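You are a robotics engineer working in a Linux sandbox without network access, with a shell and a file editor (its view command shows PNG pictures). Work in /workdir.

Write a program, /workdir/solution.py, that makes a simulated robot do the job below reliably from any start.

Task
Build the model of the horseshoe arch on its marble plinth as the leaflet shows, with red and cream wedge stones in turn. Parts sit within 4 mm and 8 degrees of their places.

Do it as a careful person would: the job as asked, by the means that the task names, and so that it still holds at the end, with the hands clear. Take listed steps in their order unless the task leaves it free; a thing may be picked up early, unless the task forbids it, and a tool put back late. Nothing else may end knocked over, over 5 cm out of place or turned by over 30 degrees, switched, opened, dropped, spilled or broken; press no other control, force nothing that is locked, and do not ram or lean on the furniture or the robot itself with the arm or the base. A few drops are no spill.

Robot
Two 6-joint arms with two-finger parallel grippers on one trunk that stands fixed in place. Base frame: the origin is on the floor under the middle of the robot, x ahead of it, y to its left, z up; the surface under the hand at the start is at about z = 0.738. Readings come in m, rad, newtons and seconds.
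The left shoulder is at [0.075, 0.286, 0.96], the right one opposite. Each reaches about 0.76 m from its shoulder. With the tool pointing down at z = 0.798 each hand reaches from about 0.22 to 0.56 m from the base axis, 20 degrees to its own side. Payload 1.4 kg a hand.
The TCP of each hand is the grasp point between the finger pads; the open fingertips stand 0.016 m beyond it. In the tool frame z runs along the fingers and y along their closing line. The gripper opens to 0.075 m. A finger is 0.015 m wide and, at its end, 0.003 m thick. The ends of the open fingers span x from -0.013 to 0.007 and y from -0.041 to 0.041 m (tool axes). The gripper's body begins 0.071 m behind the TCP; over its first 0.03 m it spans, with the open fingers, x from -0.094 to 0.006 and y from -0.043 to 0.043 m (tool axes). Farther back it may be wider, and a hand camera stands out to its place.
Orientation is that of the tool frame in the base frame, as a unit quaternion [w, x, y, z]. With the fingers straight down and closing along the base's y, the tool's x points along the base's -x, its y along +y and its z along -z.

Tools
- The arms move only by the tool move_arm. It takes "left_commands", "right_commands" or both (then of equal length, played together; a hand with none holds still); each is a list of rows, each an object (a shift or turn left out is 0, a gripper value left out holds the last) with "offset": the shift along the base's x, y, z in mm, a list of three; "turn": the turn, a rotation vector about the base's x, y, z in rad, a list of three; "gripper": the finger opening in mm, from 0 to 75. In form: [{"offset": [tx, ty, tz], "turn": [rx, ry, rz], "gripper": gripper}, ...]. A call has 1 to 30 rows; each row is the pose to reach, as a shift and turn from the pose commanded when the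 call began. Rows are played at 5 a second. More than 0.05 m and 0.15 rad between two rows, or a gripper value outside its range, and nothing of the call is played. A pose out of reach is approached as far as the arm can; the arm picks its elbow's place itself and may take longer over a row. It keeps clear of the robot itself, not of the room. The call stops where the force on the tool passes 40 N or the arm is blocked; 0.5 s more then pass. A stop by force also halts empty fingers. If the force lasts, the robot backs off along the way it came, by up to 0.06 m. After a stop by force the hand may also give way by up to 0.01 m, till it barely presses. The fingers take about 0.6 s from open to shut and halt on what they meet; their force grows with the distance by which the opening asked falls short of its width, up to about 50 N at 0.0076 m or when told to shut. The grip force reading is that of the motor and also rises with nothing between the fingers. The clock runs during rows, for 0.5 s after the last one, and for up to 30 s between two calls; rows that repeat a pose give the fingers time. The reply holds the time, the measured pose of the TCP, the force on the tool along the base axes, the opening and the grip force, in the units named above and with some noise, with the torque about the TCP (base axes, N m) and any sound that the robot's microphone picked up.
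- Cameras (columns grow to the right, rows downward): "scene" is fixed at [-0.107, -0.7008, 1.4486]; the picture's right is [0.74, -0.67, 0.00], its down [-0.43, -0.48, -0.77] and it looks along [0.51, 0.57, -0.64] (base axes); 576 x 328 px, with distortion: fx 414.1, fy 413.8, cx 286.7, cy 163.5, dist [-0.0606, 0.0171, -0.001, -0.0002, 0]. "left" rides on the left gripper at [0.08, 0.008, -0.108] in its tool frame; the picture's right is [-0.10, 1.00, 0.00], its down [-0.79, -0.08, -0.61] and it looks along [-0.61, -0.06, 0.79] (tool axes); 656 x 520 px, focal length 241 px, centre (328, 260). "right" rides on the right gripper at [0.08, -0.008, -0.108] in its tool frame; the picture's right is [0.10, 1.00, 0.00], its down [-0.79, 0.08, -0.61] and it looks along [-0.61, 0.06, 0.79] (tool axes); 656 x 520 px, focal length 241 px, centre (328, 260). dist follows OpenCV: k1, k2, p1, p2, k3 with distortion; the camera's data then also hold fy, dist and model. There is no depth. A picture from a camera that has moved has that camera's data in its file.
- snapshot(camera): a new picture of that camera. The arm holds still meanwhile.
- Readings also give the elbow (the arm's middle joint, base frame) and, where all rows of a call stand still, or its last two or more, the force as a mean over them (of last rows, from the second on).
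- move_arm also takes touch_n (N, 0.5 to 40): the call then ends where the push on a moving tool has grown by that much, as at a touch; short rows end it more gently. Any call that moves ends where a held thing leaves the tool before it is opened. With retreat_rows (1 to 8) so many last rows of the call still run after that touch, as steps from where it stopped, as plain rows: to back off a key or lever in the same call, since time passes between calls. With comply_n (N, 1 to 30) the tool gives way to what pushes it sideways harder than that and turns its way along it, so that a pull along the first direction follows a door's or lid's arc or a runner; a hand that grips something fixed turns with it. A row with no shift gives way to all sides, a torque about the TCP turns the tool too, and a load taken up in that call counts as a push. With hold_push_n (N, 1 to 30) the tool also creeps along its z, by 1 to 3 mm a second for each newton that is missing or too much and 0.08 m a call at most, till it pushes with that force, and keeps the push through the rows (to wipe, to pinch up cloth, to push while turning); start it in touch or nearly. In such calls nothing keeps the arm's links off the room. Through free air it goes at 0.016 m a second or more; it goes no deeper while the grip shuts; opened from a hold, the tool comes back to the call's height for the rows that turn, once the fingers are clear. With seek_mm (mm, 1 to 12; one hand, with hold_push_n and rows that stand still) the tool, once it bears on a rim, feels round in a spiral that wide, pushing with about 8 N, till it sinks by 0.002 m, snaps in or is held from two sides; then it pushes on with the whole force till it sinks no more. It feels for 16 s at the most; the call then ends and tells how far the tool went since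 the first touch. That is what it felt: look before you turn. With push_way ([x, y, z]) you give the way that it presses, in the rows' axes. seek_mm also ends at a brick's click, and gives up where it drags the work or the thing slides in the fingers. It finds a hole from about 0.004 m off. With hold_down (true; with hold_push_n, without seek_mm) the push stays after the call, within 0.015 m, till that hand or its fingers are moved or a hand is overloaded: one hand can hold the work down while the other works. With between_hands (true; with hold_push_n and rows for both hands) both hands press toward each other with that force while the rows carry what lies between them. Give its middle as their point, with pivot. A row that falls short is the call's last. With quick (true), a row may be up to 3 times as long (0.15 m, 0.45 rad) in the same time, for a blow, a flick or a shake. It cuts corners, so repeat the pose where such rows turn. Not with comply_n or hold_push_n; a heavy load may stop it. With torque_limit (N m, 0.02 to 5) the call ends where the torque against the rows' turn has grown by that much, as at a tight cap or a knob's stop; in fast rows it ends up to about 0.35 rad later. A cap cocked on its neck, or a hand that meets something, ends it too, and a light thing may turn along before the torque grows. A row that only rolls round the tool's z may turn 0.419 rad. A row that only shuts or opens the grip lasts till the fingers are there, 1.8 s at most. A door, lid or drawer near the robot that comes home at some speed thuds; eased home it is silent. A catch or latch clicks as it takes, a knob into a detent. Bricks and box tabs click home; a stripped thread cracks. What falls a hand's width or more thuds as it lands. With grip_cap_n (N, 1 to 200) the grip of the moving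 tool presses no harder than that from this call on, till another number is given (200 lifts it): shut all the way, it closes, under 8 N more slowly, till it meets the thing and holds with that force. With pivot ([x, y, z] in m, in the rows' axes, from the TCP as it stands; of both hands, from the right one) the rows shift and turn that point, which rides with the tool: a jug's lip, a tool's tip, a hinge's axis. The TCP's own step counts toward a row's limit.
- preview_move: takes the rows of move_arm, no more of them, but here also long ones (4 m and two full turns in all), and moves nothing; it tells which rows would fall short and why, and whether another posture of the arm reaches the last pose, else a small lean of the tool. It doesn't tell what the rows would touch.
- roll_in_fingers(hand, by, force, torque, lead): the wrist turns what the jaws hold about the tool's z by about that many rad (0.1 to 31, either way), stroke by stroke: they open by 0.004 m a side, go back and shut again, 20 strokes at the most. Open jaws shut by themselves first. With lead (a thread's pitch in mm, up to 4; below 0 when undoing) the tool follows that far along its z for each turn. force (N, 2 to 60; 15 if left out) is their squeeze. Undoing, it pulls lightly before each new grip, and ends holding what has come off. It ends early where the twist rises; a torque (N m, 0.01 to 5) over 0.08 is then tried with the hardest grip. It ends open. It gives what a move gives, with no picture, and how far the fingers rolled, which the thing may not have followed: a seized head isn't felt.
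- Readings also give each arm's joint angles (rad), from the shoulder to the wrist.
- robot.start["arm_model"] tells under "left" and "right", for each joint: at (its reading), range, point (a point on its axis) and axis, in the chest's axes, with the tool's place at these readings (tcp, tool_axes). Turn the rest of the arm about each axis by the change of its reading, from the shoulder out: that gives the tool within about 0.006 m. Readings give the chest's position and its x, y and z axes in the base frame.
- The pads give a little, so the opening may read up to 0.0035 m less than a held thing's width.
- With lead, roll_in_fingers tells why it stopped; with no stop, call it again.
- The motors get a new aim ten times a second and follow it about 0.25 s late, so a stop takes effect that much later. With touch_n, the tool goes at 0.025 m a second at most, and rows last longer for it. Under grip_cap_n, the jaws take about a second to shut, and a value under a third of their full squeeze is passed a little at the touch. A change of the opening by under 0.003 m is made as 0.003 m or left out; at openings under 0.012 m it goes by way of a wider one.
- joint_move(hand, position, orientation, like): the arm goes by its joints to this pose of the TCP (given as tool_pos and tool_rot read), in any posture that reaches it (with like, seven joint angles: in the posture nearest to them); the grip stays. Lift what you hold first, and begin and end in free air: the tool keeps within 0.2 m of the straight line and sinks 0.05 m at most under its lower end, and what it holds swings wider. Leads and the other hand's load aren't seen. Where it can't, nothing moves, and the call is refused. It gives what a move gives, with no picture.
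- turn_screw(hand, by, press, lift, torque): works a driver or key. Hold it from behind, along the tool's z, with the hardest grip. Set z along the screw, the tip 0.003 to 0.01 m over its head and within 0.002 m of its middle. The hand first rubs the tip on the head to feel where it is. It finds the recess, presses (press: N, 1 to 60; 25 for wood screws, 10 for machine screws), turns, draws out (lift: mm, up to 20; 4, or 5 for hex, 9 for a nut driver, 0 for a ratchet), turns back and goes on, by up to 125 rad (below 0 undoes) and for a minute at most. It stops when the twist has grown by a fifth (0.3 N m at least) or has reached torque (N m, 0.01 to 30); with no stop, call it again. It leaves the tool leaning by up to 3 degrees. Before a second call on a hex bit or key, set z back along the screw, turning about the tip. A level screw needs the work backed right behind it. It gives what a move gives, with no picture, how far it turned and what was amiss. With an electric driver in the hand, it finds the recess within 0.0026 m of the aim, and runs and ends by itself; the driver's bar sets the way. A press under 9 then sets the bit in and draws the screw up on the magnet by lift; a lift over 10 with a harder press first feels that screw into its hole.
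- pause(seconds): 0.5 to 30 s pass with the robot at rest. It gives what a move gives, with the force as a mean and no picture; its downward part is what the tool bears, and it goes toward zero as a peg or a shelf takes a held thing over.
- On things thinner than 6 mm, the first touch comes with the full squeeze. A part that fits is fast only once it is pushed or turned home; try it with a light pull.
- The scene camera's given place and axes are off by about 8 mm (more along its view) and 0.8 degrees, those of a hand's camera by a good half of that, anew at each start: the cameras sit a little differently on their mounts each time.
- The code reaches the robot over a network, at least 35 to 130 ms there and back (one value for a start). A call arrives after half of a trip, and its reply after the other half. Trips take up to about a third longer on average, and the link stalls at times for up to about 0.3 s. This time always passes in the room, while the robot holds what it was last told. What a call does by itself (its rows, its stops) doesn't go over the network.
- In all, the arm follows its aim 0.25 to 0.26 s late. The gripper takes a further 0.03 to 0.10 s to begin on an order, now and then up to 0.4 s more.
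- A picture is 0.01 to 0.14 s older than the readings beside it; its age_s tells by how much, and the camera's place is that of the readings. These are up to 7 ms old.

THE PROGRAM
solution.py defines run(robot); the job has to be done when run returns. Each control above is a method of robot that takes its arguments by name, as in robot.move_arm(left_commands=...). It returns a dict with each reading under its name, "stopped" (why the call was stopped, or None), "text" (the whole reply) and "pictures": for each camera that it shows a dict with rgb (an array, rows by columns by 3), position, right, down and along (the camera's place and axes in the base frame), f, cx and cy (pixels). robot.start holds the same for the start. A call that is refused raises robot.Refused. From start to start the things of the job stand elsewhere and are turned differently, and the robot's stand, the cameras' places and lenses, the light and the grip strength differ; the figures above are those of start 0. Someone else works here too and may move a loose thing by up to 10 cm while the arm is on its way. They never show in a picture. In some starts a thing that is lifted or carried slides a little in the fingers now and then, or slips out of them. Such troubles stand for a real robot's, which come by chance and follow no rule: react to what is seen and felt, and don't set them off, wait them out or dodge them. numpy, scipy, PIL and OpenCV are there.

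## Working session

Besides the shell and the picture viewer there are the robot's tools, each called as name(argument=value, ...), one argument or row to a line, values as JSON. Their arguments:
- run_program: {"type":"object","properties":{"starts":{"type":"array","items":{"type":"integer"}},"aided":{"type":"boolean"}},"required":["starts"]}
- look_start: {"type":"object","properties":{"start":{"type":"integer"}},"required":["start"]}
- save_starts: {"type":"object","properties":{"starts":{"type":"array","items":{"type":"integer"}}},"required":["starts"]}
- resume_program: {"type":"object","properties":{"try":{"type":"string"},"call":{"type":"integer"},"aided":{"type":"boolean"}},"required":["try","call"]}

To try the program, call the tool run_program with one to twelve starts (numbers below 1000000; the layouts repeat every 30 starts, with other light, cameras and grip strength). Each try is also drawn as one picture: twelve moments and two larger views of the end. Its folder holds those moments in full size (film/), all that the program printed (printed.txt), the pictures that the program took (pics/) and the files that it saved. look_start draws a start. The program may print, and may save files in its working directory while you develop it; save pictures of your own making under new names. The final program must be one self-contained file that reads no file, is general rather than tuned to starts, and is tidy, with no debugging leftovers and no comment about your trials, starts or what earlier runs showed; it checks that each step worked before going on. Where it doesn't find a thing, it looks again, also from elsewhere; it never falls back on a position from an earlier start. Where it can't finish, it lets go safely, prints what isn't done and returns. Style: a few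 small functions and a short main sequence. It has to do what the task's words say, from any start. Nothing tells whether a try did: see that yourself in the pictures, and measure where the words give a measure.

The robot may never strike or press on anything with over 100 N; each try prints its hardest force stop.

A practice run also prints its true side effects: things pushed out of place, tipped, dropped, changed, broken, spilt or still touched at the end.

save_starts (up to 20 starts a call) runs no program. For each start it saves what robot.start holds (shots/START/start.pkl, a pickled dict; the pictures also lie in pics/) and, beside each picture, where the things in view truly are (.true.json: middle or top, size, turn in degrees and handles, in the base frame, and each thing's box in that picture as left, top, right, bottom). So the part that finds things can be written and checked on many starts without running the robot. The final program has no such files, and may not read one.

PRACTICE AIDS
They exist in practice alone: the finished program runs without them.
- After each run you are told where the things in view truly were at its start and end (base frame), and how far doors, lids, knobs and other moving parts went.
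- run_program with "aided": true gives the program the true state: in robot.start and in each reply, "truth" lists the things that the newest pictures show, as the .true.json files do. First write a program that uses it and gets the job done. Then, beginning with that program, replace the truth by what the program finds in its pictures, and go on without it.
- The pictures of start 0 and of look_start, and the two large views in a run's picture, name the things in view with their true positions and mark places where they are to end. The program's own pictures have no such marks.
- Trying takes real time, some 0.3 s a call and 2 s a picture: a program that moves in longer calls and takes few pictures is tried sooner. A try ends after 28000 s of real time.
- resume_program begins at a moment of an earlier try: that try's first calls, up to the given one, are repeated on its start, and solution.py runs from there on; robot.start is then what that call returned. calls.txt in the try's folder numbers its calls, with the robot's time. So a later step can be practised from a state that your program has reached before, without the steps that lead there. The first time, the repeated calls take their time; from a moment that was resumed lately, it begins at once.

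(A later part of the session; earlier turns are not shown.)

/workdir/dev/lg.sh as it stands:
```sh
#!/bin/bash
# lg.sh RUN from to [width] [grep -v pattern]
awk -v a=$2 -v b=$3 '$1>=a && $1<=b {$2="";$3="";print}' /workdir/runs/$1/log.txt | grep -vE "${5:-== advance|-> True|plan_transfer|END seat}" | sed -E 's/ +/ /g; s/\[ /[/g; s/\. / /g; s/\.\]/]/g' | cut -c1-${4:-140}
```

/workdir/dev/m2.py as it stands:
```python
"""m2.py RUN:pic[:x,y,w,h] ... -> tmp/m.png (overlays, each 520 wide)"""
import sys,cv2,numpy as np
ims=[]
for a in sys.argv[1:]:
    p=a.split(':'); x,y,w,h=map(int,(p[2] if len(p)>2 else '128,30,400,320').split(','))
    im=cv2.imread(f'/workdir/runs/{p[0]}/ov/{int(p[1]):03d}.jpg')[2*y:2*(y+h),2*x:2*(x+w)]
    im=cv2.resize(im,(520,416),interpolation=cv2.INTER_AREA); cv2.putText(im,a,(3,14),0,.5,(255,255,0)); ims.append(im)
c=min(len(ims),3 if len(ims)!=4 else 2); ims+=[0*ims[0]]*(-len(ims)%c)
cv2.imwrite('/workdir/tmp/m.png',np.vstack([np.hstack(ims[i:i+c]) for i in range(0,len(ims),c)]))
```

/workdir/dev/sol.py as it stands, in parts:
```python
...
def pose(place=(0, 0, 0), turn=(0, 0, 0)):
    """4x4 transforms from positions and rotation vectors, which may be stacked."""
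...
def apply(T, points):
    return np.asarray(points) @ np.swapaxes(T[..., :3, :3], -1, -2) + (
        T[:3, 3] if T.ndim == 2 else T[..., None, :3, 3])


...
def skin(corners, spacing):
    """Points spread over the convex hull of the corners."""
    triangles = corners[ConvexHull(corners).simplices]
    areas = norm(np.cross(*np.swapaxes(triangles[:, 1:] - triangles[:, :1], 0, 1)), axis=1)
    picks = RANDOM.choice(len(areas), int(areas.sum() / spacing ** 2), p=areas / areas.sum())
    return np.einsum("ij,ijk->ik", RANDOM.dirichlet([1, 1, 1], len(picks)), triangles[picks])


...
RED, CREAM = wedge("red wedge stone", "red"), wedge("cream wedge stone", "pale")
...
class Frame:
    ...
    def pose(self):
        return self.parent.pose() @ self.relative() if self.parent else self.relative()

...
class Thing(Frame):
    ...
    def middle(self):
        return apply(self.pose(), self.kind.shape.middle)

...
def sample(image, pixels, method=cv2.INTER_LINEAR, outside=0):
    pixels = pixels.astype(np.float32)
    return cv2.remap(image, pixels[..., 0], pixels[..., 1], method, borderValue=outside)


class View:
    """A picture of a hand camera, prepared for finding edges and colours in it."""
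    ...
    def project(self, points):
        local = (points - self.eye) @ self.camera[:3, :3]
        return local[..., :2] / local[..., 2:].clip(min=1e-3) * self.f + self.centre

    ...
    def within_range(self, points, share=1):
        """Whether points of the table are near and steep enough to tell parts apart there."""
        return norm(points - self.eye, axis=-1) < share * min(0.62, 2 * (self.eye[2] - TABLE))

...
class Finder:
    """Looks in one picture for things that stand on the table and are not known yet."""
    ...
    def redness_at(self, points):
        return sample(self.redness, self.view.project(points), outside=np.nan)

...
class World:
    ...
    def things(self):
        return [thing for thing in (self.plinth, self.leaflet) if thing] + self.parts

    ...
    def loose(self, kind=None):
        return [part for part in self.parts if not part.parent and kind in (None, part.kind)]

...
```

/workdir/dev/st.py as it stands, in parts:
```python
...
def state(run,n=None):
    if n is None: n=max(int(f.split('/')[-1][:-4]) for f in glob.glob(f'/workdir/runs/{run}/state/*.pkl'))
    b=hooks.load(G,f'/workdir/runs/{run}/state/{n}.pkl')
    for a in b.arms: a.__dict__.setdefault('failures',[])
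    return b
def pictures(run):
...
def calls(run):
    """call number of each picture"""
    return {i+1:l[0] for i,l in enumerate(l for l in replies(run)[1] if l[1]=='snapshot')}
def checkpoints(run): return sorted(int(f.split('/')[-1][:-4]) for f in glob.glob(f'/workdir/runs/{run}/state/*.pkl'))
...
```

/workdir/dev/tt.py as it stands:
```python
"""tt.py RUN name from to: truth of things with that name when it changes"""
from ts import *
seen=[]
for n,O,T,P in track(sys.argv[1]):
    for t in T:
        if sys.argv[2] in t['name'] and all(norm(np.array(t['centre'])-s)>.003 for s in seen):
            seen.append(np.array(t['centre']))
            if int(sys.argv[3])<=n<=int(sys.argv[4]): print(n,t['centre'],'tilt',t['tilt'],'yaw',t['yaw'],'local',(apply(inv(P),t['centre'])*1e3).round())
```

View /workdir/tmp/m.png

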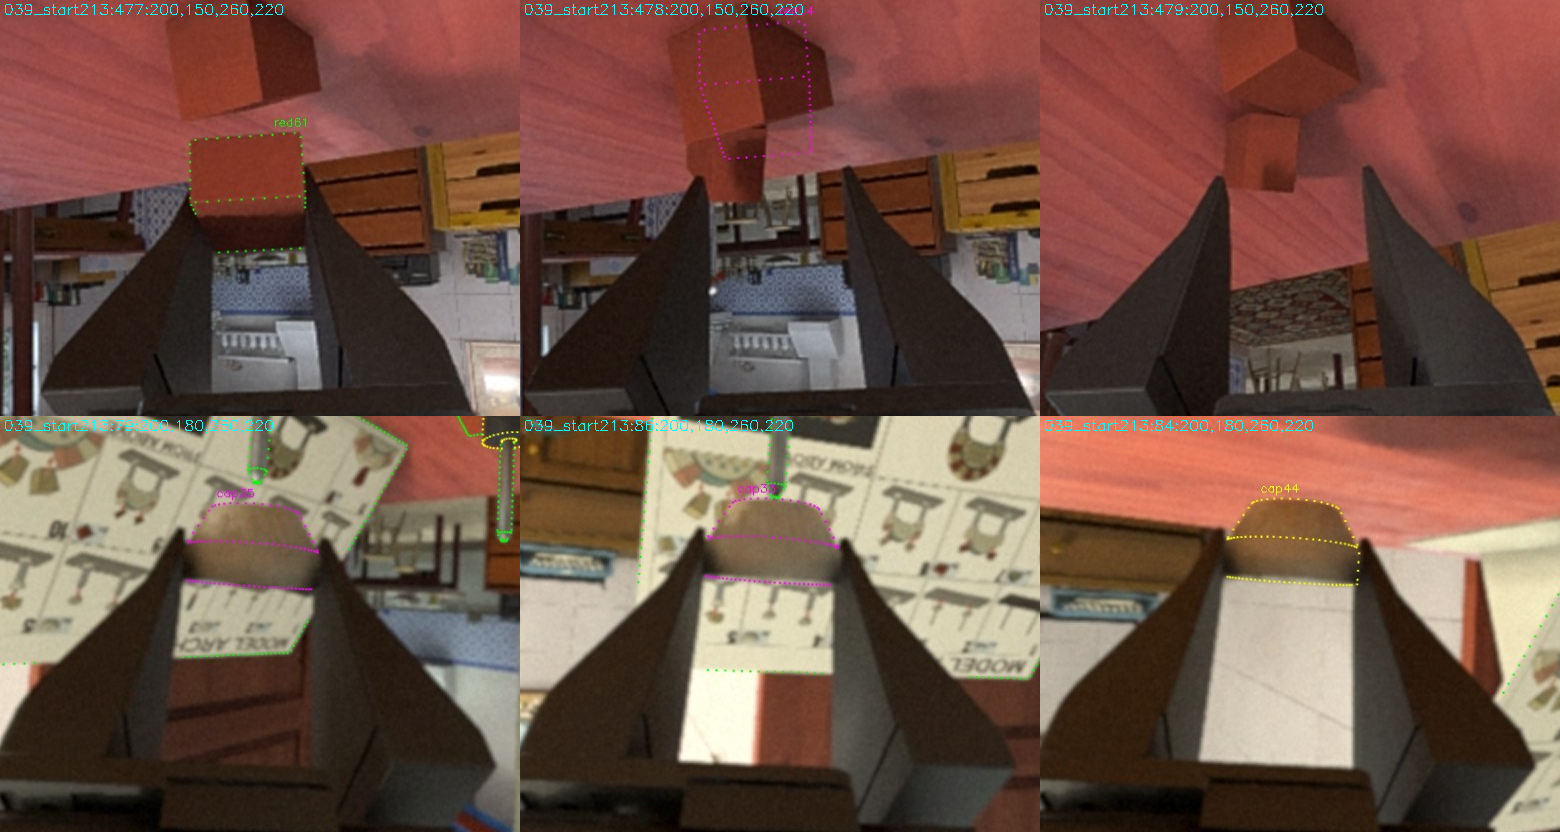

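```bash
cd /workdir/dev; export OMP_NUM_THREADS=1; cat src/40_finding.py; grep -n "MATCH =\|MATCH,.*=" src/*.py; sed -n '/^class Thing/,/^class [A-Z][a-z]*[^g][(:]/p' src/30_belief.py | head -60
```

```text
# ---------------------------------------------------------------- finding things

GOOD_MATCH, FAIR_MATCH = 0.57, 0.42
FACES = {PLINTH: (PLINTH_TOP * MM * Z / 2, 0 * Y), LEAFLET: ((-0.0217, 0, 0.1353), -np.pi / 3 * Y)}
ON_TABLE, LEANING = np.array([(1, 1, 0, 0, 0, 20), (1, 1, 0.7, 20, 20, 20)])  # doubts, in mm and mrad


def rim(kind, T, gap):
    """Points just inside and just outside the large face of the plinth or the leaflet."""
    plane = pose(*FACES[kind])
    a = np.arange(28) * 2 * np.pi / 28
    square = np.c_[np.cos(a), np.sin(a), 0 * a]
    square /= np.abs(square).max(1, keepdims=True)
    half = np.abs(apply(inv(plane), kind.shape.points)).max(0)
    return [apply(T @ plane, square * (half + step)) for step in (-gap, gap)]


def has_colour(view, redness, kind, T):
    """Whether a part's colour fits a map of redness, in which covered pixels are NaN."""
    inside = apply(T, 0.6 * kind.shape.skin[::4] + 0.4 * kind.shape.middle)
    redness = sample(redness, view.project(inside[None]), outside=np.nan)
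    agrees = redness > 0.46 if kind.colour == "red" else redness < 0.38
    return agrees.sum() > 0.4 * np.isfinite(redness).sum()


class Finder:
    """Looks in one picture for things that stand on the table and are not known yet."""

    def __init__(self, view, known):
        self.view, self.blinds, self.redness = view, [], view.redness.copy()
        sizes = np.array([norm(view.slopes[0] * c + view.slopes[1] * s, axis=2)
                          for c, s in np.float32(spins(Z, 8, np.pi)[:, :2, 0])])
        sizes = (sizes - np.roll(sizes, 4, 0)).clip(min=0) ** 2
        self.edges = np.array([[cv2.dilate(size / (size + 25), np.ones((width, width))) for size in sizes]
                               for width in (3, 7)])  # for small and for large outlines
        for shape, T in view.arm.blinds() + [(thing.kind.shape, thing.pose()) for thing in known]:
            self.cover(shape, T)

    def cover(self, shape, T):
        """Takes what a known shape hides out of the search."""
        self.blinds.append((shape, inv(T)))
        covered = np.zeros(self.redness.shape, np.uint8)
        for piece in shape.pieces:
            corners = np.int32(self.view.project(apply(T, piece)).clip(-9999, 9999))
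            cv2.fillConvexPoly(covered, cv2.convexHull(corners), 1)
        covered = cv2.dilate(covered, np.ones((5, 5))) > 0
        self.redness[covered], self.edges[..., covered] = np.nan, 0.3

    def redness_at(self, points):
        return sample(self.redness, self.view.project(points), outside=np.nan)

    def refine(self, kind, T, sigma, stages):
        """Fits a pose to the edges; gives the match, the pose and the share that is in sight."""
        middle = apply(T, kind.shape.middle)
        blinds = [(shape, back) for shape, back in self.blinds if shape.hides(
            apply(back, self.view.eye), apply(back, middle[None]), kind.shape.radius)[0]]
        twists = np.eye(6)
        twists[:3, 3:] = np.cross(middle, np.eye(3)).T
        for reaches in stages:
            pixels, normals, flow, share = self.view.outline(kind.shape, T, blinds, 140)
            if len(pixels) < 20:
                return 0, T, 0
            z, _, support = self.view.fit(pixels, normals, flow @ twists * sigma * 1e-3, 0.3, np.zeros(6), reaches)
            shift, turn = (z * sigma * 1e-3).reshape(2, 3)
            T = pose(middle + shift, turn) @ pose(-middle) @ T
        return match(normals, support) / kind.clearness, T, share

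    def large_thing(self, kind, poses, shifts, sigma):
        """The best fit of the plinth or the leaflet among the shifted poses, or None."""
        guesses = []
        for T in poses:
            inner, outer = (self.redness_at(p + shifts[:, None]) for p in rim(kind, T, 16 * MM))
            contrast = np.tanh((outer - inner).clip(min=0) / 0.2) * np.clip((0.45 - inner) / 0.15, 0, 1)
            scores = np.nan_to_num(contrast, nan=0.3).mean(1)
            guesses += [(scores[i], moved(T, shifts[i])) for i in np.argsort(-scores)[:2]]
        guesses.sort(key=lambda guess: -guess[0])
        fits = [self.refine(kind, T, sigma, [(8, 6, 4), (4, 3, 2), (2, 1, 1)]) for _, T in guesses[:10]]
        fits = [fit for fit in fits if fit[0] > GOOD_MATCH and fit[2] > (0.6 if kind is PLINTH else 0.4)]
        return max(fits, key=lambda fit: fit[0])[1] if fits else None

    def blobs(self, cells):
        """Colours and places of the spots that differ from the table; cells is a 2-D grid."""
        redness = np.where(self.view.within_range(cells), self.redness_at(cells), np.float32("nan"))
        disc = cv2.getStructuringElement(cv2.MORPH_ELLIPSE, (19, 19))
        table = cv2.morphologyEx(np.nan_to_num(redness), cv2.MORPH_CLOSE, disc)
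        table = cv2.morphologyEx(table, cv2.MORPH_OPEN, disc)
        spots = {"teal": redness < -0.17,
                 "pale": (redness < table - 0.07) & (redness < 0.36) & (table > 0.15),
                 "red": (redness > table + 0.06) & (redness > 0.48)}
        for colour, spot in spots.items():
            depth = cv2.GaussianBlur(cv2.distanceTransform(np.uint8(spot), cv2.DIST_L2, 5), (0, 0), 1)
            peaks = (depth > 1.2) & (depth == cv2.dilate(depth, np.ones((7, 7))))
            for i in np.argsort(-depth[peaks])[:20]:
                yield colour, cells[peaks][i]

    def slide(self, kind, T, edges):
        """Slides a pose over the table to where most edges agree with it."""
        pixels, normals, flow, _ = self.view.outline(kind.shape, T, [], 60)
        if len(pixels) < 20:
            return 0, T
        reach = max(0.03, kind.shape.radius * 0.9)
        shifts = grid(span(reach, reach / 10), span(reach, reach / 10), [0])
        u, v = np.rint(pixels[..., None] + flow[..., :3] @ shifts.T).astype(int).transpose(1, 0, 2)
        way = np.rint(np.arctan2(normals[:, 1], normals[:, 0]) * 8 / np.pi).astype(int)[:, None] % 8
        scores = edges.take(np.ravel_multi_index((way, v, u), edges.shape, "clip")).mean(0)
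        return scores.max(), moved(T, shifts[scores.argmax()])

    def looks_like(self, kind, T):
        """Whether the colour fits, and whether a cream stone's top is bright and has no bore."""
        if kind is CREAM and kind.lies_flat(T):
            height = T[2, 3] - apply(T, kind.shape.corners)[:, 2].min()
            top = grid(span(7 * MM, MM), span(7 * MM, MM), [height]) + T[:3, 3]
            light = sample(self.view.light, self.view.project(top[None]))
            if light.min() < 0.6 * max(np.median(light), 1):
                return False
        return has_colour(self.view, self.redness, kind, T)

    def fits(self, kind, rest, place):
        """Fits of a part that lies in this way near the place, as (match, kind, pose, share in sight)."""
        ray = place - self.view.eye
        middle = place + ray * (apply(rest, kind.shape.middle)[2] - place[2]) / ray[2]
        large = int(kind.shape.radius * self.view.f / norm(ray) > 30)
        headings = spins(Z, 1 if kind.round and abs(rest[2, 2]) > 0.9 else 24)
        guesses = [self.slide(kind, T, self.edges[large]) for T in pose(middle * (1, 1, 0)) @ headings @ rest]
        for score, T in sorted(guesses, key=lambda guess: -guess[0])[:8]:
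            if score > 0.36:
                score, T, share = self.refine(kind, T, 8 * ON_TABLE, [(8, 6, 4)] * large + [(3, 2, 2), (1.5, 1, 1)])
                if self.looks_like(kind, T):
                    yield score * share ** 0.3 * (1 if rest is kind.rests[0] else 0.92), kind, T, share

    def part(self, place, lyings, may_lean):
        """The best fit of the kinds in their resting poses; a fair fit gives the place for a second round."""
        fits = [(0, None, None, 0)]
        for _ in range(2):
            fits += [fit for kind, rest in lyings for fit in self.fits(kind, rest, place)]
            fits.sort(key=lambda fit: -fit[0])
            score, kind, T, _ = fits[0]
            if score < FAIR_MATCH:
                break
            place = apply(T, kind.shape.middle)
        for _, kind, T, _ in fits[:16] if may_lean and score < 0.75 else ():
            if kind:
                score, T, share = self.refine(kind, T, 8 * LEANING, [(3, 2, 2), (2, 1.5), (1.5, 1, 1)])
                fits += [(0.82 * score * share ** 0.3, kind, T, share)] * bool(self.looks_like(kind, T))
        return max(fits, key=lambda fit: fit[0])


class World:
    """The things on the table, kept up to date by every picture."""

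    def __init__(self):
        self.belief = Belief()
        self.plinth = self.leaflet = self.cells = None
        self.parts, self.expected = [], dict(STOCK)
        self.ground, self.reserved = [], []  # where the table is known to be, and is to be kept free
        self.lost_at = []
        self.upset = False  # whether parts may lie otherwise than they were laid out

    def things(self):
        return [thing for thing in (self.plinth, self.leaflet) if thing] + self.parts

    def standing(self, but=None):
        return [thing for thing in self.things() if thing.parent in (None, self.plinth) and thing is not but]

    def loose(self, kind=None):
        return [part for part in self.parts if not part.parent and kind in (None, part.kind)]

    def missing(self):
        return [kind for kind, count in self.expected.items()
                if sum(part.kind is kind and part.confirmed() for part in self.parts) < count]

    def inside(self, points):
        """How far the points lie within the piece of table over which the things were laid out."""
        sides = ConvexHull(self.ground).equations
        return -(points[:, :2] @ sides[:, :2].T + sides[:, 2]).max(1)

    def model_shows(self):
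        """Whether the last picture, on the whole, bore out the plinth and what is built on it."""
        return sum(thing.share * (thing.match - FAIR_MATCH) for thing in self.things()
                   if self.plinth in (thing, thing.parent) and thing.match is not None) >= 0

    def forget(self, part):
        if part.confirmed():
            self.lost_at.append(np.r_[part.middle()[:2], TABLE + 0.025])
        self.parts.remove(part)
        self.belief.release(part.slot)

    def lose(self, parts, why):
        for part in parts:
            if part in self.parts:
                self.forget(part)
        self.upset = True
        raise Setback(f"the {parts[0].kind.name} {why}")

    def hidden(self, point, eye):
        before = point + 0.025 * unit(eye - point)
        return any(thing.kind.shape.hides(apply(back, eye), apply(back, [before]), 0)[0]
                   for thing in self.standing() if norm(thing.middle() - point) > 0.07
                   for back in [inv(thing.pose())])

    def outlines(self, view, things, root):
        """For each thing in sight: pixels, normals, flow for the whitened errors, and weights."""
        view.refresh()
        shapes = [(thing, thing.kind.shape, inv(thing.pose())) for thing in self.things()]
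        hand = [(shape, inv(T)) for shape, T in view.arm.blinds()]
        camera, outlines = view.arm.camera.motion(), {}
        for thing in things:
            blinds = hand + [(shape, back) for other, shape, back in shapes if other is not thing]
            large = thing.kind.shape.radius > 0.06
            pixels, normals, flow, thing.share = view.outline(
                thing.kind.shape, thing.pose(), [] if thing.kind is OPEN_HAND else blinds, 220 if large else 90)
            if len(pixels) >= 15:
                weights = np.full(len(pixels), 0.08 if thing.kind is LEAFLET else 0.25)
                outlines[thing] = pixels, normals, flow @ ((thing.motion() - camera) @ root), weights
        return outlines

    def align(self, view, things):
        """Fits the things to the picture together, and learns from those that match."""
        before, root = self.belief.mean.copy(), self.belief.root()
        z = information = None
        for thing in things:
            thing.match = None
        for reaches in ((3, 2, 1.5, 1), (1, 1)):
            outlines = self.outlines(view, things, root)
            if outlines and z is None:
                z = view.search(*map(np.concatenate, zip(*outlines.values())))
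                self.belief.mean = before + root @ z
                outlines = self.outlines(view, things, root) if z.any() else outlines
            if not outlines:
                self.belief.mean = before
                return view.refresh()
            pixels, normals, flow, weights = map(np.concatenate, zip(*outlines.values()))
            z, information, support = view.fit(pixels - flow @ z, normals, flow, weights, z, reaches)
            self.belief.mean = before + root @ z
            for thing, (_, normals, _, _) in outlines.items():
                thing.match = match(normals, support[:len(normals)]) / thing.kind.clearness
                support = support[len(normals):]
            things = [thing for thing in outlines if thing.match > FAIR_MATCH]
            if view.arm.rough() and np.average([thing.match for thing in outlines],
                                               weights=[len(o[0]) for o in outlines.values()]) < 0.52:
                things = []
        self.belief.cov = root @ np.linalg.solve(information, root.T)
        view.refresh()
        for thing in things:
            if thing.match > GOOD_MATCH and thing.share > 0.5:
                thing.seen_from.append(view.eye)

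    def realign(self, view, thing, *doubts):
        """Fits a thing where it is believed to be or, if enough of it shows to fit clearly better, with a doubt."""
        before, fits = (self.belief.mean, self.belief.cov), []
        shares = (0.5 if thing.parent is view.arm else 0.25, 0.45, 1)
        for doubt, handicap, share in zip((0, *doubts), (0, 0.15, 0.25), shares):
            self.belief.mean, self.belief.cov = (array.copy() for array in before)
            self.belief.loosen(thing.slot, doubt)
            self.align(view, [thing])
            fits.append((max(thing.match or 0, FAIR_MATCH) - handicap, thing.match, self.belief.mean, self.belief.cov))
            if fits[-1][0] > 0.8 or thing.share < share:
                break
        _, thing.match, self.belief.mean, self.belief.cov = max(fits, key=lambda fit: fit[0])
        view.refresh()

    def find_plinth(self, view):
        """Finds the plinth at first, or again after it was moved; its x points to the robot's right."""
        centre, reach = (self.plinth.middle(), (0.13, 0.13)) if self.plinth else ((0.52, 0), (0.22, 0.62))
        poses = pose((*centre[:2], TABLE), -np.pi * Z) @ spins(Z, 30, np.pi)
        shifts = grid(span(reach[0], 0.012), span(reach[1], 0.012), [0])
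        rough = view.arm.rough()
        sigma = 20 * ON_TABLE + rough * np.array([0, 0, 15, 50, 50, 0])
        others = [thing for thing in self.things() if self.plinth not in (thing, thing.parent)]
        T = Finder(view, [] if rough else others).large_thing(PLINTH, poses, shifts, sigma)
        if T is None or self.plinth and rough:
            return
        if self.plinth and T[:3, 0] @ self.plinth.pose()[:3, 0] < 0:
            T = T @ PLINTH.likes[1]
        ray = T[:3, 3] - view.eye
        level = pose(view.eye + ray * (TABLE - view.eye[2]) / ray[2], np.arctan2(T[1, 0], T[0, 0]) * Z)
        if self.plinth:
            self.plinth.attach(None, level, 3 * ON_TABLE)
        else:
            self.plinth = Thing(self.belief, PLINTH, level, (40, 40, 0, 0, 0, 100))
            ahead, across = span(0.4, 0.004), span(0.76, 0.004)
            self.cells = level[:3, 3] + grid(ahead, across, [0.014]).reshape(len(ahead), -1, 3)
        self.align(view, [self.plinth])

    def find_leaflet(self, view):
        poses = pose(self.plinth.pose()[:3, 3] + 0.27 * X, np.outer(span(0.42, 0.06), Z))
        shifts = grid(span(0.16, 0.012), span(0.36, 0.012), [0])
        T = Finder(view, self.things()).large_thing(
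            LEAFLET, poses, shifts, np.array([20, 20, 1, 4, 4, 100]))
        if T is not None:
            level = pose((*T[:2, 3], TABLE), np.arctan2(T[1, 0], T[0, 0]) * Z)
            self.leaflet = self.leaflet or Thing(self.belief, LEAFLET, level, 0)
            self.leaflet.attach(None, level, (5, 5, 0.5, 2, 2, 20))
            self.align(view, [self.leaflet])

    def find_parts(self, view, doubted):
        """Tells anew what the doubted parts are, and adds the parts that were not known."""
        finder = Finder(view, [thing for thing in self.things() if thing not in doubted])
        blobs = list(finder.blobs(self.cells))
        for part in doubted:
            if all(norm((place - part.middle())[:2]) > part.kind.shape.radius for _, place in blobs) \
                    or not part.confirmed():
                if part.match < FAIR_MATCH:
                    self.forget(part)
        for colour, place in blobs:
            self.identify(finder, place, [(kind, rest) for kind in STOCK if kind.colour == colour
                                          for rest in (kind.rests if self.upset else kind.rests[:1])])

    def find_strays(self, view):
        """Looks for lost parts where the table is not their background: on the plinth and at the leaflet's foot."""
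        finder = Finder(view, self.parts)
        for thing, x, y, floor in ((self.plinth, span(0.1, 0.05), (-0.022, 0.022), PLINTH_TOP * MM),
                                   (self.leaflet, [-0.115], span(0.2, 0.05), 0)):
            places = apply(thing.pose(), grid(x, y, [floor + 0.014]))
            for place in places[view.within_range(places, 0.8)]:
                self.identify(finder, place, [(kind, moved(rest, floor * Z))
                                              for kind in self.missing() for rest in kind.rests])

    def find_in_groove(self, view, seat):
        """Looks for a lost stone that has tumbled into the panel's groove at its seat."""
        finder, home = Finder(view, self.parts), self.plinth.pose() @ seat.local
        fits = [finder.refine(seat.kind, home @ pose((x, 0, z), turn * Y), 4 * LEANING, [(4, 3, 2), (2, 1, 1)])
                for x, z, turn in grid(span(7 * MM, 7 * MM), span(7 * MM, 7 * MM), np.arange(0.4, 6, 0.3))]
        score, T, share = max(fits, key=lambda fit: fit[0])
        if score > 0.65 and share > 0.5 and finder.looks_like(seat.kind, T):
            ray = T[:3, 3] - view.eye
            T = moved(T, ray * ((home - T)[:3, 3] @ home[:3, 1]) / (ray @ home[:3, 1]))
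            self.align(view, [self.enter(seat.kind, T, score)])

    def identify(self, finder, place, lyings):
        """Adds the part that lies at the place in one of these ways, if there is one."""
        if np.isfinite(finder.redness_at(place[None, None])) and len(self.belief.free) > 1:
            score, kind, T, share = finder.part(place, lyings, self.upset)
            if score > GOOD_MATCH and share > 0.7:
                part = self.enter(kind, T, score)
                part.judged_from = norm(place - finder.view.eye)
                self.align(finder.view, [part])
                finder.cover(part.kind.shape, part.pose())

    def enter(self, kind, T, score):
        """Notes a part that was found, unless what was thought to be there fits as well."""
        there = [old for old in self.loose() if norm((old.middle() - apply(T, kind.shape.middle))[:2]) < 0.022]
        for old in there:
            if (old.match or 0) > score - 0.03:
                return old
            if old.kind is kind and kind.lies_flat(T) and kind.lies_flat(old.pose()) and kind.near(old.pose(), T, 1, 0.15):
                old.attach(None, moved(old.pose(), (T - old.pose())[:3, 3]), 3 * ON_TABLE)
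                return old
        part = Thing(self.belief, kind, T, 6 * (ON_TABLE if kind.lies_flat(T) else LEANING))
        for old in there:
            part.seen_from += old.seen_from
            self.forget(old)
        self.parts.append(part)
        return part

    def observe(self, arm, picture):
        """Brings everything that stands on the table up to date with a new picture."""
        arm.note_picture(picture)
        view = View(picture, arm)
        if arm.width > OPEN - 0.5 * MM and len(arm.outline.seen_from) < 6:
            self.align(view, [arm.outline])
        for thing in self.standing():
            self.belief.loosen(thing.slot, 0.06 * thing.seat.doubts[0] if thing.seat else (0.05, 0.05, 0, 0, 0, 0.4))
        self.align(view, self.standing())
        near = self.plinth and view.within_range(self.plinth.pose()[:3, 3]) and not stretch(arm.q)
        if near and self.plinth.amiss() and not arm.rough():
            self.realign(view, self.plinth, 5 * ON_TABLE)
        if not self.plinth or near and self.plinth.share > 0.25 and (self.plinth.match or 0) < 0.5:
            self.find_plinth(view)
        if not self.plinth or arm.rough():
            return view
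        if not self.leaflet or self.leaflet.amiss():
            self.find_leaflet(view)
        doubted = [part for part in self.loose()
                   if part.match is not None and part.share > 0.8 and view.within_range(part.middle(), 0.85)
                   and (part.match < FAIR_MATCH or norm(part.middle() - view.eye) < 0.65 * part.judged_from)]
        if self.upset and self.leaflet and self.missing():
            self.find_strays(view)
            doubted = [part for part in doubted if part in self.parts]
        if doubted or self.missing():
            self.find_parts(view, doubted)
        return view


src/40_finding.py:3:GOOD_MATCH, FAIR_MATCH = 0.57, 0.42
class Thing(Frame):
    def __init__(self, belief, kind, local, sigma, parent=None):
        super().__init__(belief, local, sigma, parent)
        self.kind = kind
        self.seat, self.astray = None, False  # astray: found to be off its seat
        self.picks = self.pushes = 0
        self.match, self.share = None, 0  # how well and how much of it the last picture showed
        self.judged_from = np.inf  # the distance from which its kind was last told
        self.seen_from = []

    def middle(self):
        return apply(self.pose(), self.kind.shape.middle)

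    def shows(self):
        return self.share > 0.3 and (self.match or 0) > GOOD_MATCH

    def amiss(self):
        return self.share > 0.5 and (self.match or 0) < FAIR_MATCH

    def in_place(self):
        """Whether it is near enough to its seat; the depth, which pictures tell worst, counts least.

        A stone that a push can still set right is held to a stricter measure.
        """
        shift = apply(self.relative() - self.seat.local, self.kind.shape.middle) * (1, 0.4, 0.9)
        angle = self.kind.offset(self.relative(), self.seat.local)[1]
        limit = (2.2, 2.8, 3.1)[self.pushes] if self.stands_out() else 2.9
        return norm(shift) < limit * MM and angle < (0.09 if self.kind is SPRINGER else 0.12)

    def stands_out(self):
        """Whether it is a low stone that a push toward the panel would bring nearer to its seat."""
        return self.seat.low and self.pushes < 3 and 1.5 * MM < (inv(self.seat.local) @ self.relative())[2, 3] < 0.012

    def confirmed(self):
        return bool(self.seat) or any(norm(eye - self.seen_from[0]) > 0.04 for eye in self.seen_from)


def camera_pose(picture):
    axes = np.column_stack([picture[axis] for axis in ("right", "down", "along")])
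    return pose(picture["position"], Rotation.from_matrix(axes).as_rotvec())


def tool_pose(reply, hand):
    turn = Rotation.from_quat(np.roll(reply[hand + "_tool_rot"], -1))
    return pose(reply[hand + "_tool_pos"], turn.as_rotvec())


class ArmModel:
    """Where an arm and its camera truly are, given the readings."""

    def __init__(self, belief, hand, start):
        self.belief, self.hand, self.side = belief, hand, SIDES[hand]
        self.socket = pose((0.06, 0.3 * self.side, 0.96))
        self.base = Frame(belief, self.socket, (4, 4, 10, 10, 10, 10))
        self.offsets, self.slack = belief.claim(25), belief.claim()
        self.mount = inv(tool_pose(start, hand)) @ camera_pose(start["pictures"][hand])
        self.camera = Frame(belief, self.mount, (3.5, 3.5, 3.5, 5, 5, 5), self)
        self.outline = Thing(belief, OPEN_HAND, np.eye(4), (0.1, 0.1, 0.1, 1, 1, 1), self)
        self.width = start[hand + "_width"]
        self.read(tool_pose(start, hand))
```

```bash
cd /workdir/dev; export OMP_NUM_THREADS=1; ./lg.sh 039_start213 966 990 150 "plan_tr|==|look_at" | head -22; echo; ./lg.sh 039_start213 1066 1084 150 "plan_tr|==|look_at" | head -14;  ./lg.sh 039_start213 1084 1150 150 "plan_tr|==|pic" | head -30;  python tt.py 039_start213 "red wedge stone" 960 1090 | cut -c1-200 | tail -8
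```

```text
967 pic337 l off [0.6 -1.1 0.8] [-2 0 3] w43.7 n18 mar 0.80/0.3 red 0.68/1.0 cre 0.64/0.3
970 pic338 l off [-1.8 -1.5 -4 ] [-4 10 1] w29.6 n18 mar 0.82/0.4 red 0.82/0.7 cre 0.72/0.2 load [0.1 0.1 0.4 1.9 0.6 1.2]
970 -> [[] []]
970 set_aside red[501 416]
970 -> [[St(red [501 416 786]) St(red [505 419 751])] [840]]
970 place St(red [505 419 751]) 840 left tilt 8 grip [-0.6 0.1 3.1] w30 cost 3.2 q [-16 54 75 51 98 74]
972 pic339 l off [-0.2 -4 -1.7] [-7 4 -14] w29.6 n18 red 0.76/0.7 cre 0.87/0.9 load [0.3 0.1 0.3 3.8 1.3 3.9]
977 pic340 l off [-1.7 -1.1 -4.5] [-2 10 2] w43.7 n18 red 0.56/1.0 cre 0.83/0.9
977 -> True
977 -> [[St(red [506 416 751]) St(red [493 -61 757]) St(red [585 49 918])] [52 959]]
977 pick St(red [506 416 751]) 52 left tilt 32 grip [0 0 4] w30 cost 1.7 q [3 58 83 43 122 -88]
979 forget red[506 416]
979 pic341 l off [-0.8 1.3 2.6] [-5 -10 11] w43.7 n17 red 0.72/1.0
979 !! SETBACK the red wedge stone is not where it was
979 PRINT Setback: the red wedge stone is not where it was
981 pic342 l off [0.8 -1.4 -0.9] [6 3 -6] w43.7 n17 mar 0.77/0.6 red 0.66/0.9 spr 0.51/0.6
984 pic343 r off [0.3 -1 1.6] [2 -5 -4] w43.7 n17 mar 0.61/0.6 cre 0.79/1.0 red 0.55/0.6
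987 pic344 l off [-3 -0.7 1.4] [-2 1 1] w43.7 n17 mar 0.77/0.4 red 0.71/0.3 spr 0.56/0.5
990 pic345 r off [0.8 -2.6 3.1] [-1 -3 -9] w43.7 n17 mar 0.47/0.2 red 0.68/1.0 sha 0.51/0.2

1068 pic372 l off [-1.9 -2 -3 ] [-7 8 -1] w29.6 n18 red 0.65/0.8 cre 0.79/1.0 load [0 0.1 0.1 1.2 1.6 -5.5]
1068 -> [[] []]
1068 set_aside red[502 417]
1068 -> [[St(red [502 417 787]) St(red [553 479 751])] [840]]
1068 place St(red [553 479 751]) 840 left tilt 26 grip [-0.7 -0.1 3.9] w30 cost 3.4 q [-6 67 60 53 115 -96]
1071 pic373 l off [0.2 -0.6 3.5] [-1 -7 6] w29.6 n18 red 0.70/0.8 load [-0.1 0 0.4 1.5 12.7 -2.8]
1076 pic374 l off [-3.1 -0.6 -5.6] [-2 9 5] w43.7 n18 red 0.51/1.0
1076 -> True
1076 -> [[St(red [553 477 751]) St(red [493 -61 757]) St(red [584 50 918])] [52 959]]
1076 pick St(red [553 477 751]) 52 left tilt 32 grip [0 0 4] w30 cost 3.5 q [-4 67 63 49 121 -95]
1078 forget red[553 477]
1078 pic375 l off [-0.6 1.4 1.1] [-2 0 2] w43.7 n17
1078 !! SETBACK the red wedge stone is not where it was
1078 PRINT Setback: the red wedge stone is not where it was
1084 arch s8[0.6,-1.3,0.8]1m111 s10[0.9,-1.9,0.6]1m93
1084 -> [[St(red [554 477 751]) St(red [493 -61 757]) St(red [584 50 918])] [52 959]]
1094 -> [[] []]
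1094 set_aside red[551 477]
1094 -> [[St(red [551 477 788]) St(red [481 359 751])] [840]]
1094 place St(red [481 359 751]) 840 left tilt 33 grip [0.7 -0.1 5.4] w30 cost 3.5 q [-26 49 102 29 57 95]
1102 -> True
1102 -> [[St(red [481 357 751]) St(red [493 -61 757]) St(red [584 50 918])] [52 959]]
1112 -> [[] []]
1112 set_aside red[477 355]
1112 -> [[St(red [477 355 788]) St(red [481 359 751])] [840]]
1112 place St(red [481 359 751]) 840 left tilt 32 grip [0.3 -0 2.9] w30 cost 3.5 q [-26 49 102 29 58 96]
1119 -> True
1119 -> [[St(red [481 356 751]) St(red [493 -61 757]) St(red [584 50 918])] [52 959]]
1129 -> [[] []]
1129 set_aside red[478 356]
1129 -> [[St(red [478 356 788]) St(red [481 359 751])] [840]]
1129 place St(red [481 359 751]) 840 left tilt 32 grip [0.3 -0 3.4] w30 cost 3.5 q [-26 49 102 29 58 96]
1136 -> True
1136 -> [[St(red [479 358 751]) St(red [493 -61 757]) St(red [584 50 918])] [52 959]]
1144 -> [[] []]
1144 set_aside red[477 355]
1144 -> [[St(red [477 355 787]) St(red [481 359 751])] [840]]
1144 place St(red [481 359 751]) 840 left tilt 32 grip [-0.9 -0.1 3.6] w30 cost 3.5 q [-26 48 102 29 58 96]
```

```bash
cd /workdir/dev; export OMP_NUM_THREADS=1; ./lg.sh 039_start213 1150 1300 130 "plan_tr|==" | grep -E "forget|place|look_at|LOW red|n17" | head -48; sed -n '/^def match/,/^$/p' src/30_belief.py; cat t6.py
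```

```text
1161 place St(red [517 527 751]) 840 left tilt 32 grip [0.5 -0 3.8] w30 cost 3.5 q [-11 60 78 38 121 -102]
1169 forget red[517 527]
1169 pic407 l off [-1.2 -2.2 -5.8] [-2 10 1] w43.7 n17
1169 look_at [517 527 763]
1171 pic408 l off [0.1 -1.8 -2.6] [-2 7 -8] w43.7 n17 mar 0.73/0.4 cre 0.74/1.0 red 0.68/1.0
1171 look_at [444 -257 763]
1174 pic409 r off [-0.5 -1.8 0.5] [1 -4 -4] w43.7 n17 mar 0.60/0.6 cre 0.79/1.0 red 0.57/0.6
1174 look_at [444 503 763]
1177 pic410 l off [-1.1 -2.2 0.9] [-5 0 1] w43.7 n17 mar 0.56/0.2 cre 0.71/1.0 cre 0.77/0.5
1177 look_at [724 -277 763]
1180 pic411 r off [-1.8 0.1 2.5] [-6 -4 -7] w43.7 n17 mar 0.45/0.2 red 0.62/1.0 sha 0.64/0.2
1180 look_at [724 523 763]
1183 pic412 l off [-1.2 -0.8 2.1] [2 -3 1] w43.7 n17 red 0.64/1.0
1183 look_at [384 123 763]
1185 pic413 l off [0.2 -1.5 -0.7] [-2 -1 4] w43.7 n17 mar 0.84/0.5 red 0.68/0.6 tym 1.13/0.2
1185 look_at [694 123 763]
1187 pic414 l off [0.4 0.8 3.6] [-7 1 2] w43.7 n17 mar 0.84/0.5 tym 1.06/0.8 red 0.93/0.7
1187 look_at [574 -497 763]
1190 pic415 r off [-0 -1.8 0.5] [-3 -1 1] w43.7 n17 red 0.64/1.0
1190 look_at [574 743 763]
1193 pic416 l off [-3.6 -2.3 2.1] [1 3 -1] w43.7 n17
1193 look_at [574 123 938]
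1195 pic417 l off [2.5 0.5 -3 ] [2 9 7] w43.7 n17 mar 0.84/0.5 red 0.74/0.9 tym 0.91/0.9
1195 look_at [444 -257 763]
1198 pic418 r off [-0.8 -1.4 0 ] [-6 1 -7] w43.7 n17 mar 0.60/0.6 cre 0.74/1.0 red 0.57/1.0 LOW foot[562 194] capital[584 52] capi
1198 look_at [444 503 763]
1201 pic419 l off [-2.1 0.5 0.9] [1 4 12] w43.7 n17 mar 0.64/0.4 cre 0.79/0.7 cre 0.67/1.0
1201 look_at [724 -277 763]
1204 pic420 r off [0.3 -1.7 -1.3] [-0 5 -3] w43.7 n17 mar 0.65/0.1 red 0.60/1.0
1204 look_at [724 523 763]
1207 pic421 l off [-2.9 -0.1 1.8] [-1 6 6] w43.7 n17 mar 0.82/0.1 cre 0.69/0.8 red 0.67/1.0
1207 look_at [384 123 763]
1210 pic422 r off [0.5 -1.6 2.4] [-0 -4 -7] w43.7 n17 mar 0.74/0.5 tym 0.90/0.4 spr 0.76/0.8 LOW capital[584 52]
1210 look_at [694 123 763]
1212 pic423 r off [-1.8 3.1 2.8] [-4 -4 8] w43.7 n17 mar 0.69/0.6 spr 0.72/0.9 cap 0.42/0.5 LOW capital[584 52]
1212 look_at [574 -497 763]
1214 pic424 r off [0.7 3.6 0.4] [5 -6 11] w43.7 n17 red 0.60/0.2
1214 look_at [574 743 763]
1217 pic425 l off [1.8 -2.9 2.2] [-0 1 -2] w43.7 n17 red 0.64/0.7
1217 look_at [574 123 938]
1220 pic426 r off [0.8 -2.6 1.8] [-6 -4 -11] w43.7 n17 mar 0.78/0.4 spr 0.70/0.8 tym 0.75/0.9
1220 look_at [567 158 921] None [326 85 1008]
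1223 pic427 l off [0.8 2.1 0.7] [-6 8 0] w43.7 n17 mar 0.95/0.4 tym 1.12/1.0 red 0.92/0.6
1226 pic428 r off [2 -2.9 3.3] [-2 -1 -7] w43.7 n17 mar 0.65/0.5 red 0.75/1.0 cre 0.61/0.4 LOW capital[584 52]
1229 pic429 r off [0.4 -0.1 -0.8] [0 0 -2] w43.7 n17 mar 0.53/0.6 red 0.81/1.0 cre 0.68/0.5
1232 pic430 r off [-1.3 0.1 -6.3] [1 4 -0] w29.6 n17 mar 0.63/0.5 red 0.88/0.7 cre 0.58/0.6 LOW capital[584 52] foot[585 52] load 
1232 place St(red [493 -61 757]) 1681 right tilt 29 grip [-0.5 -0 13.6] w30 cost 6.9 q [44 68 53 65 119 -70]
1234 pic431 r off [-0.2 -1.5 1.2] [8 2 -6] w29.6 n17 mar 0.63/0.4 red 0.66/0.7 cre 0.44/1.0 load [0.7 0 -0.3 -2.1 7.9 0.9]
def match(normals, support):
    """How well an outline is borne out, with weight on the direction in which it is worst."""
    shares = (normals @ spins(Z, 6, np.pi)[:, :2, 0].T) ** 4
    by_direction = (support @ shares + 2 * support.mean()) / (shares.sum(0) + 2)
    return (support.mean() + by_direction.min()) / 2

"""replay a search: t6.py RUN state firstpic lastpic"""
from st import *
run,n,a,z=sys.argv[1],*map(int,sys.argv[2:5])
b=state(run,n); w=b.world; P=pictures(run); w.expected=dict(STOCK); w.upset=True; b.inspect=lambda *a:print('   seated')
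old=list(w.parts); print([k.name for k in w.missing()])
for i in range(a,z+1):
    t=time.time(); v=see(b,P,i); b.find_seated(v)
    print(i,round(time.time()-t),*[f"{p.kind.name[:3]}{(apply(inv(w.plinth.pose()),p.middle())*1e3).round()} t{np.degrees(np.arccos(p.pose()[2,2])):.0f} m{p.match or 0:.2f}/{p.share:.1f} {'C'*p.confirmed()}" for p in w.parts if p not in old])
    if not w.missing() and 'all' not in sys.argv: break
cv2.imwrite('/workdir/tmp/m.png',hooks.overlay(G,w,v,cv2.imread(P[i][2])[...,::-1]))
```

```bash
cd /workdir/dev; export OMP_NUM_THREADS=1; python m2.py 039_start213:407:200,100,260,220 039_start213:408:200,80,260,220 039_start213:410:200,80,260,220 ; cat > t8.py <<'E'
"""colour of red stones against the table round them, from the logged runs"""
from st import *
from sol import *
rows=[]
for d in sorted(glob.glob('/workdir/runs/039_*')+glob.glob('/workdir/runs/02[134]_*')):
    run=d.split('/')[-1]; P=pictures(run); C=calls(run); out=[]
    for n in checkpoints(run)[1:40:2]:
        i=[k for k in C if C[k]==n]
        if not i: continue
        try: b=state(run,n)
        except Exception: continue
        h,p,f,wd=P[i[0]]; rgb=cv2.imread(f)[...,::-1]; arm=b.arms[h=='right']
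        v=View(dict(p,rgb=rgb),arm); F=Finder(v,[t for t in b.world.things() if t.kind is not RED]); L=cv2.GaussianBlur(np.log(np.float32(rgb)+10),(0,0),.8)
        for s in b.world.loose(RED):
            if s.share>.9 and v.within_range(s.middle()):
                ins=apply(s.pose(),.6*RED.shape.skin[::4]); a=np.arange(40)*.157
                ring=s.middle()+.038*np.c_[np.cos(a),np.sin(a),0*a]
                if np.isfinite(F.redness_at(ring[None])).mean()<.7: continue
                g=lambda pts:np.array([np.median(sample(np.ascontiguousarray(L[...,0]-L[...,c]),v.project(pts[None]))) for c in (1,2)])
                out.append(np.r_[g(ins),g(ring)])
    if out:
        o=np.array(out); D=o[:,:2]-o[:,2:]; rows.append((np.percentile(D[:,0],10),run[4:],len(o),np.median(o,0).round(2),np.percentile(D,10,0).round(2),D.min(0).round(2)))
np.set_printoptions(precision=2)
rows.sort()
for r in rows[:10]+rows[12::8]: print(*r[1:])
print('min blue',sorted((float(r[4][1]),r[1]) for r in rows)[:4])
E
python t8.py
```

```text
start213 6 [0.75 1.12 0.61 0.77] [0.07 0.29] [0.07 0.29]
start93 9 [0.86 0.86 0.66 0.7 ] [0.12 0.03] [0.12 0.02]
start219 6 [0.83 1.04 0.6  0.67] [0.18 0.31] [0.17 0.28]
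start92 2 [0.77 1.04 0.56 1.  ] [0.19 0.01] [0.18 0.  ]
start215 5 [0.86 1.24 0.65 0.83] [0.2  0.38] [0.19 0.36]
start86 9 [0.7  1.12 0.35 0.49] [0.22 0.44] [0.21 0.43]
start217 10 [0.75 1.33 0.46 0.52] [0.22 0.65] [0.22 0.65]
start218 3 [0.87 1.41 0.63 0.76] [0.23 0.59] [0.22 0.59]
start216 11 [0.82 1.25 0.43 0.56] [0.23 0.27] [0.22 0.25]
start102 12 [0.77 1.06 0.4  0.55] [0.23 0.27] [0.23 0.24]
start80 9 [0.83 1.16 0.57 0.93] [0.25 0.11] [0.24 0.1 ]
start85 4 [0.8  1.03 0.43 0.61] [0.3 0.3] [0.29 0.27]
start87 5 [0.75 1.09 0.31 0.85] [0.36 0.01] [ 0.35 -0.03]
start62 9 [0.81 1.   0.31 0.46] [0.38 0.34] [0.37 0.32]
start79 9 [1.01 1.16 0.33 0.75] [0.57 0.12] [0.43 0.1 ]
min blue [(-0.28999999165534973, 'start212'), (-0.23999999463558197, 'start99'), (-0.18000000715255737, 'start61'), (-0.1599999964237213, 'start82')]
```

View /workdir/tmp/m.png

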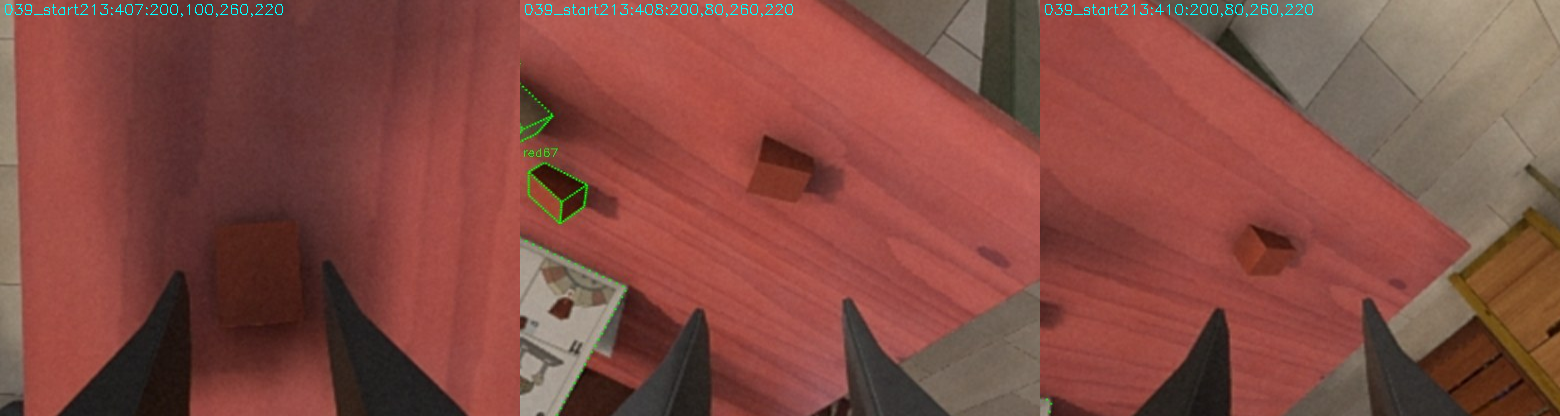

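```bash
cd /workdir; ls; ls runs | tail -30; wc -l dev/src/*.py; cat dev/cfg.json; cat dev/cfg0.json
```

```text
dev
pics
runs
shots
solution.py
start0
tmp
032_start94
033_start97
034_start102
035_start103
036_start62
037_start200
037_start201
037_start202
037_start203
037_start204
037_start205
037_start206
037_start207
037_start208
037_start209
037_start210
037_start211
038_start103
039_start212
039_start213
039_start214
039_start215
039_start216
039_start217
039_start218
039_start219
039_start220
039_start221
039_start222
039_start223
   161 dev/src/10_geometry.py
   253 dev/src/20_parts.py
   289 dev/src/30_belief.py
   384 dev/src/40_finding.py
   386 dev/src/50_planning.py
   653 dev/src/60_acting.py
  2126 total
{"max_time": 4500, "trace": ["survey", "look_at", "inspect", "pick", "place", "advance_to", "push_home", "set_aside", "make_room", "pull_rod", "draw_plinth_near", "fetch_shut_in", "shove", "raise_panel", "free"]}{"max_time": 4500, "trace": ["survey", "look_at", "inspect", "pick", "place", "advance_to", "push_home", "set_aside", "make_room", "pull_rod", "draw_plinth_near", "fetch_shut_in", "shove", "raise_panel", "free"]}
```

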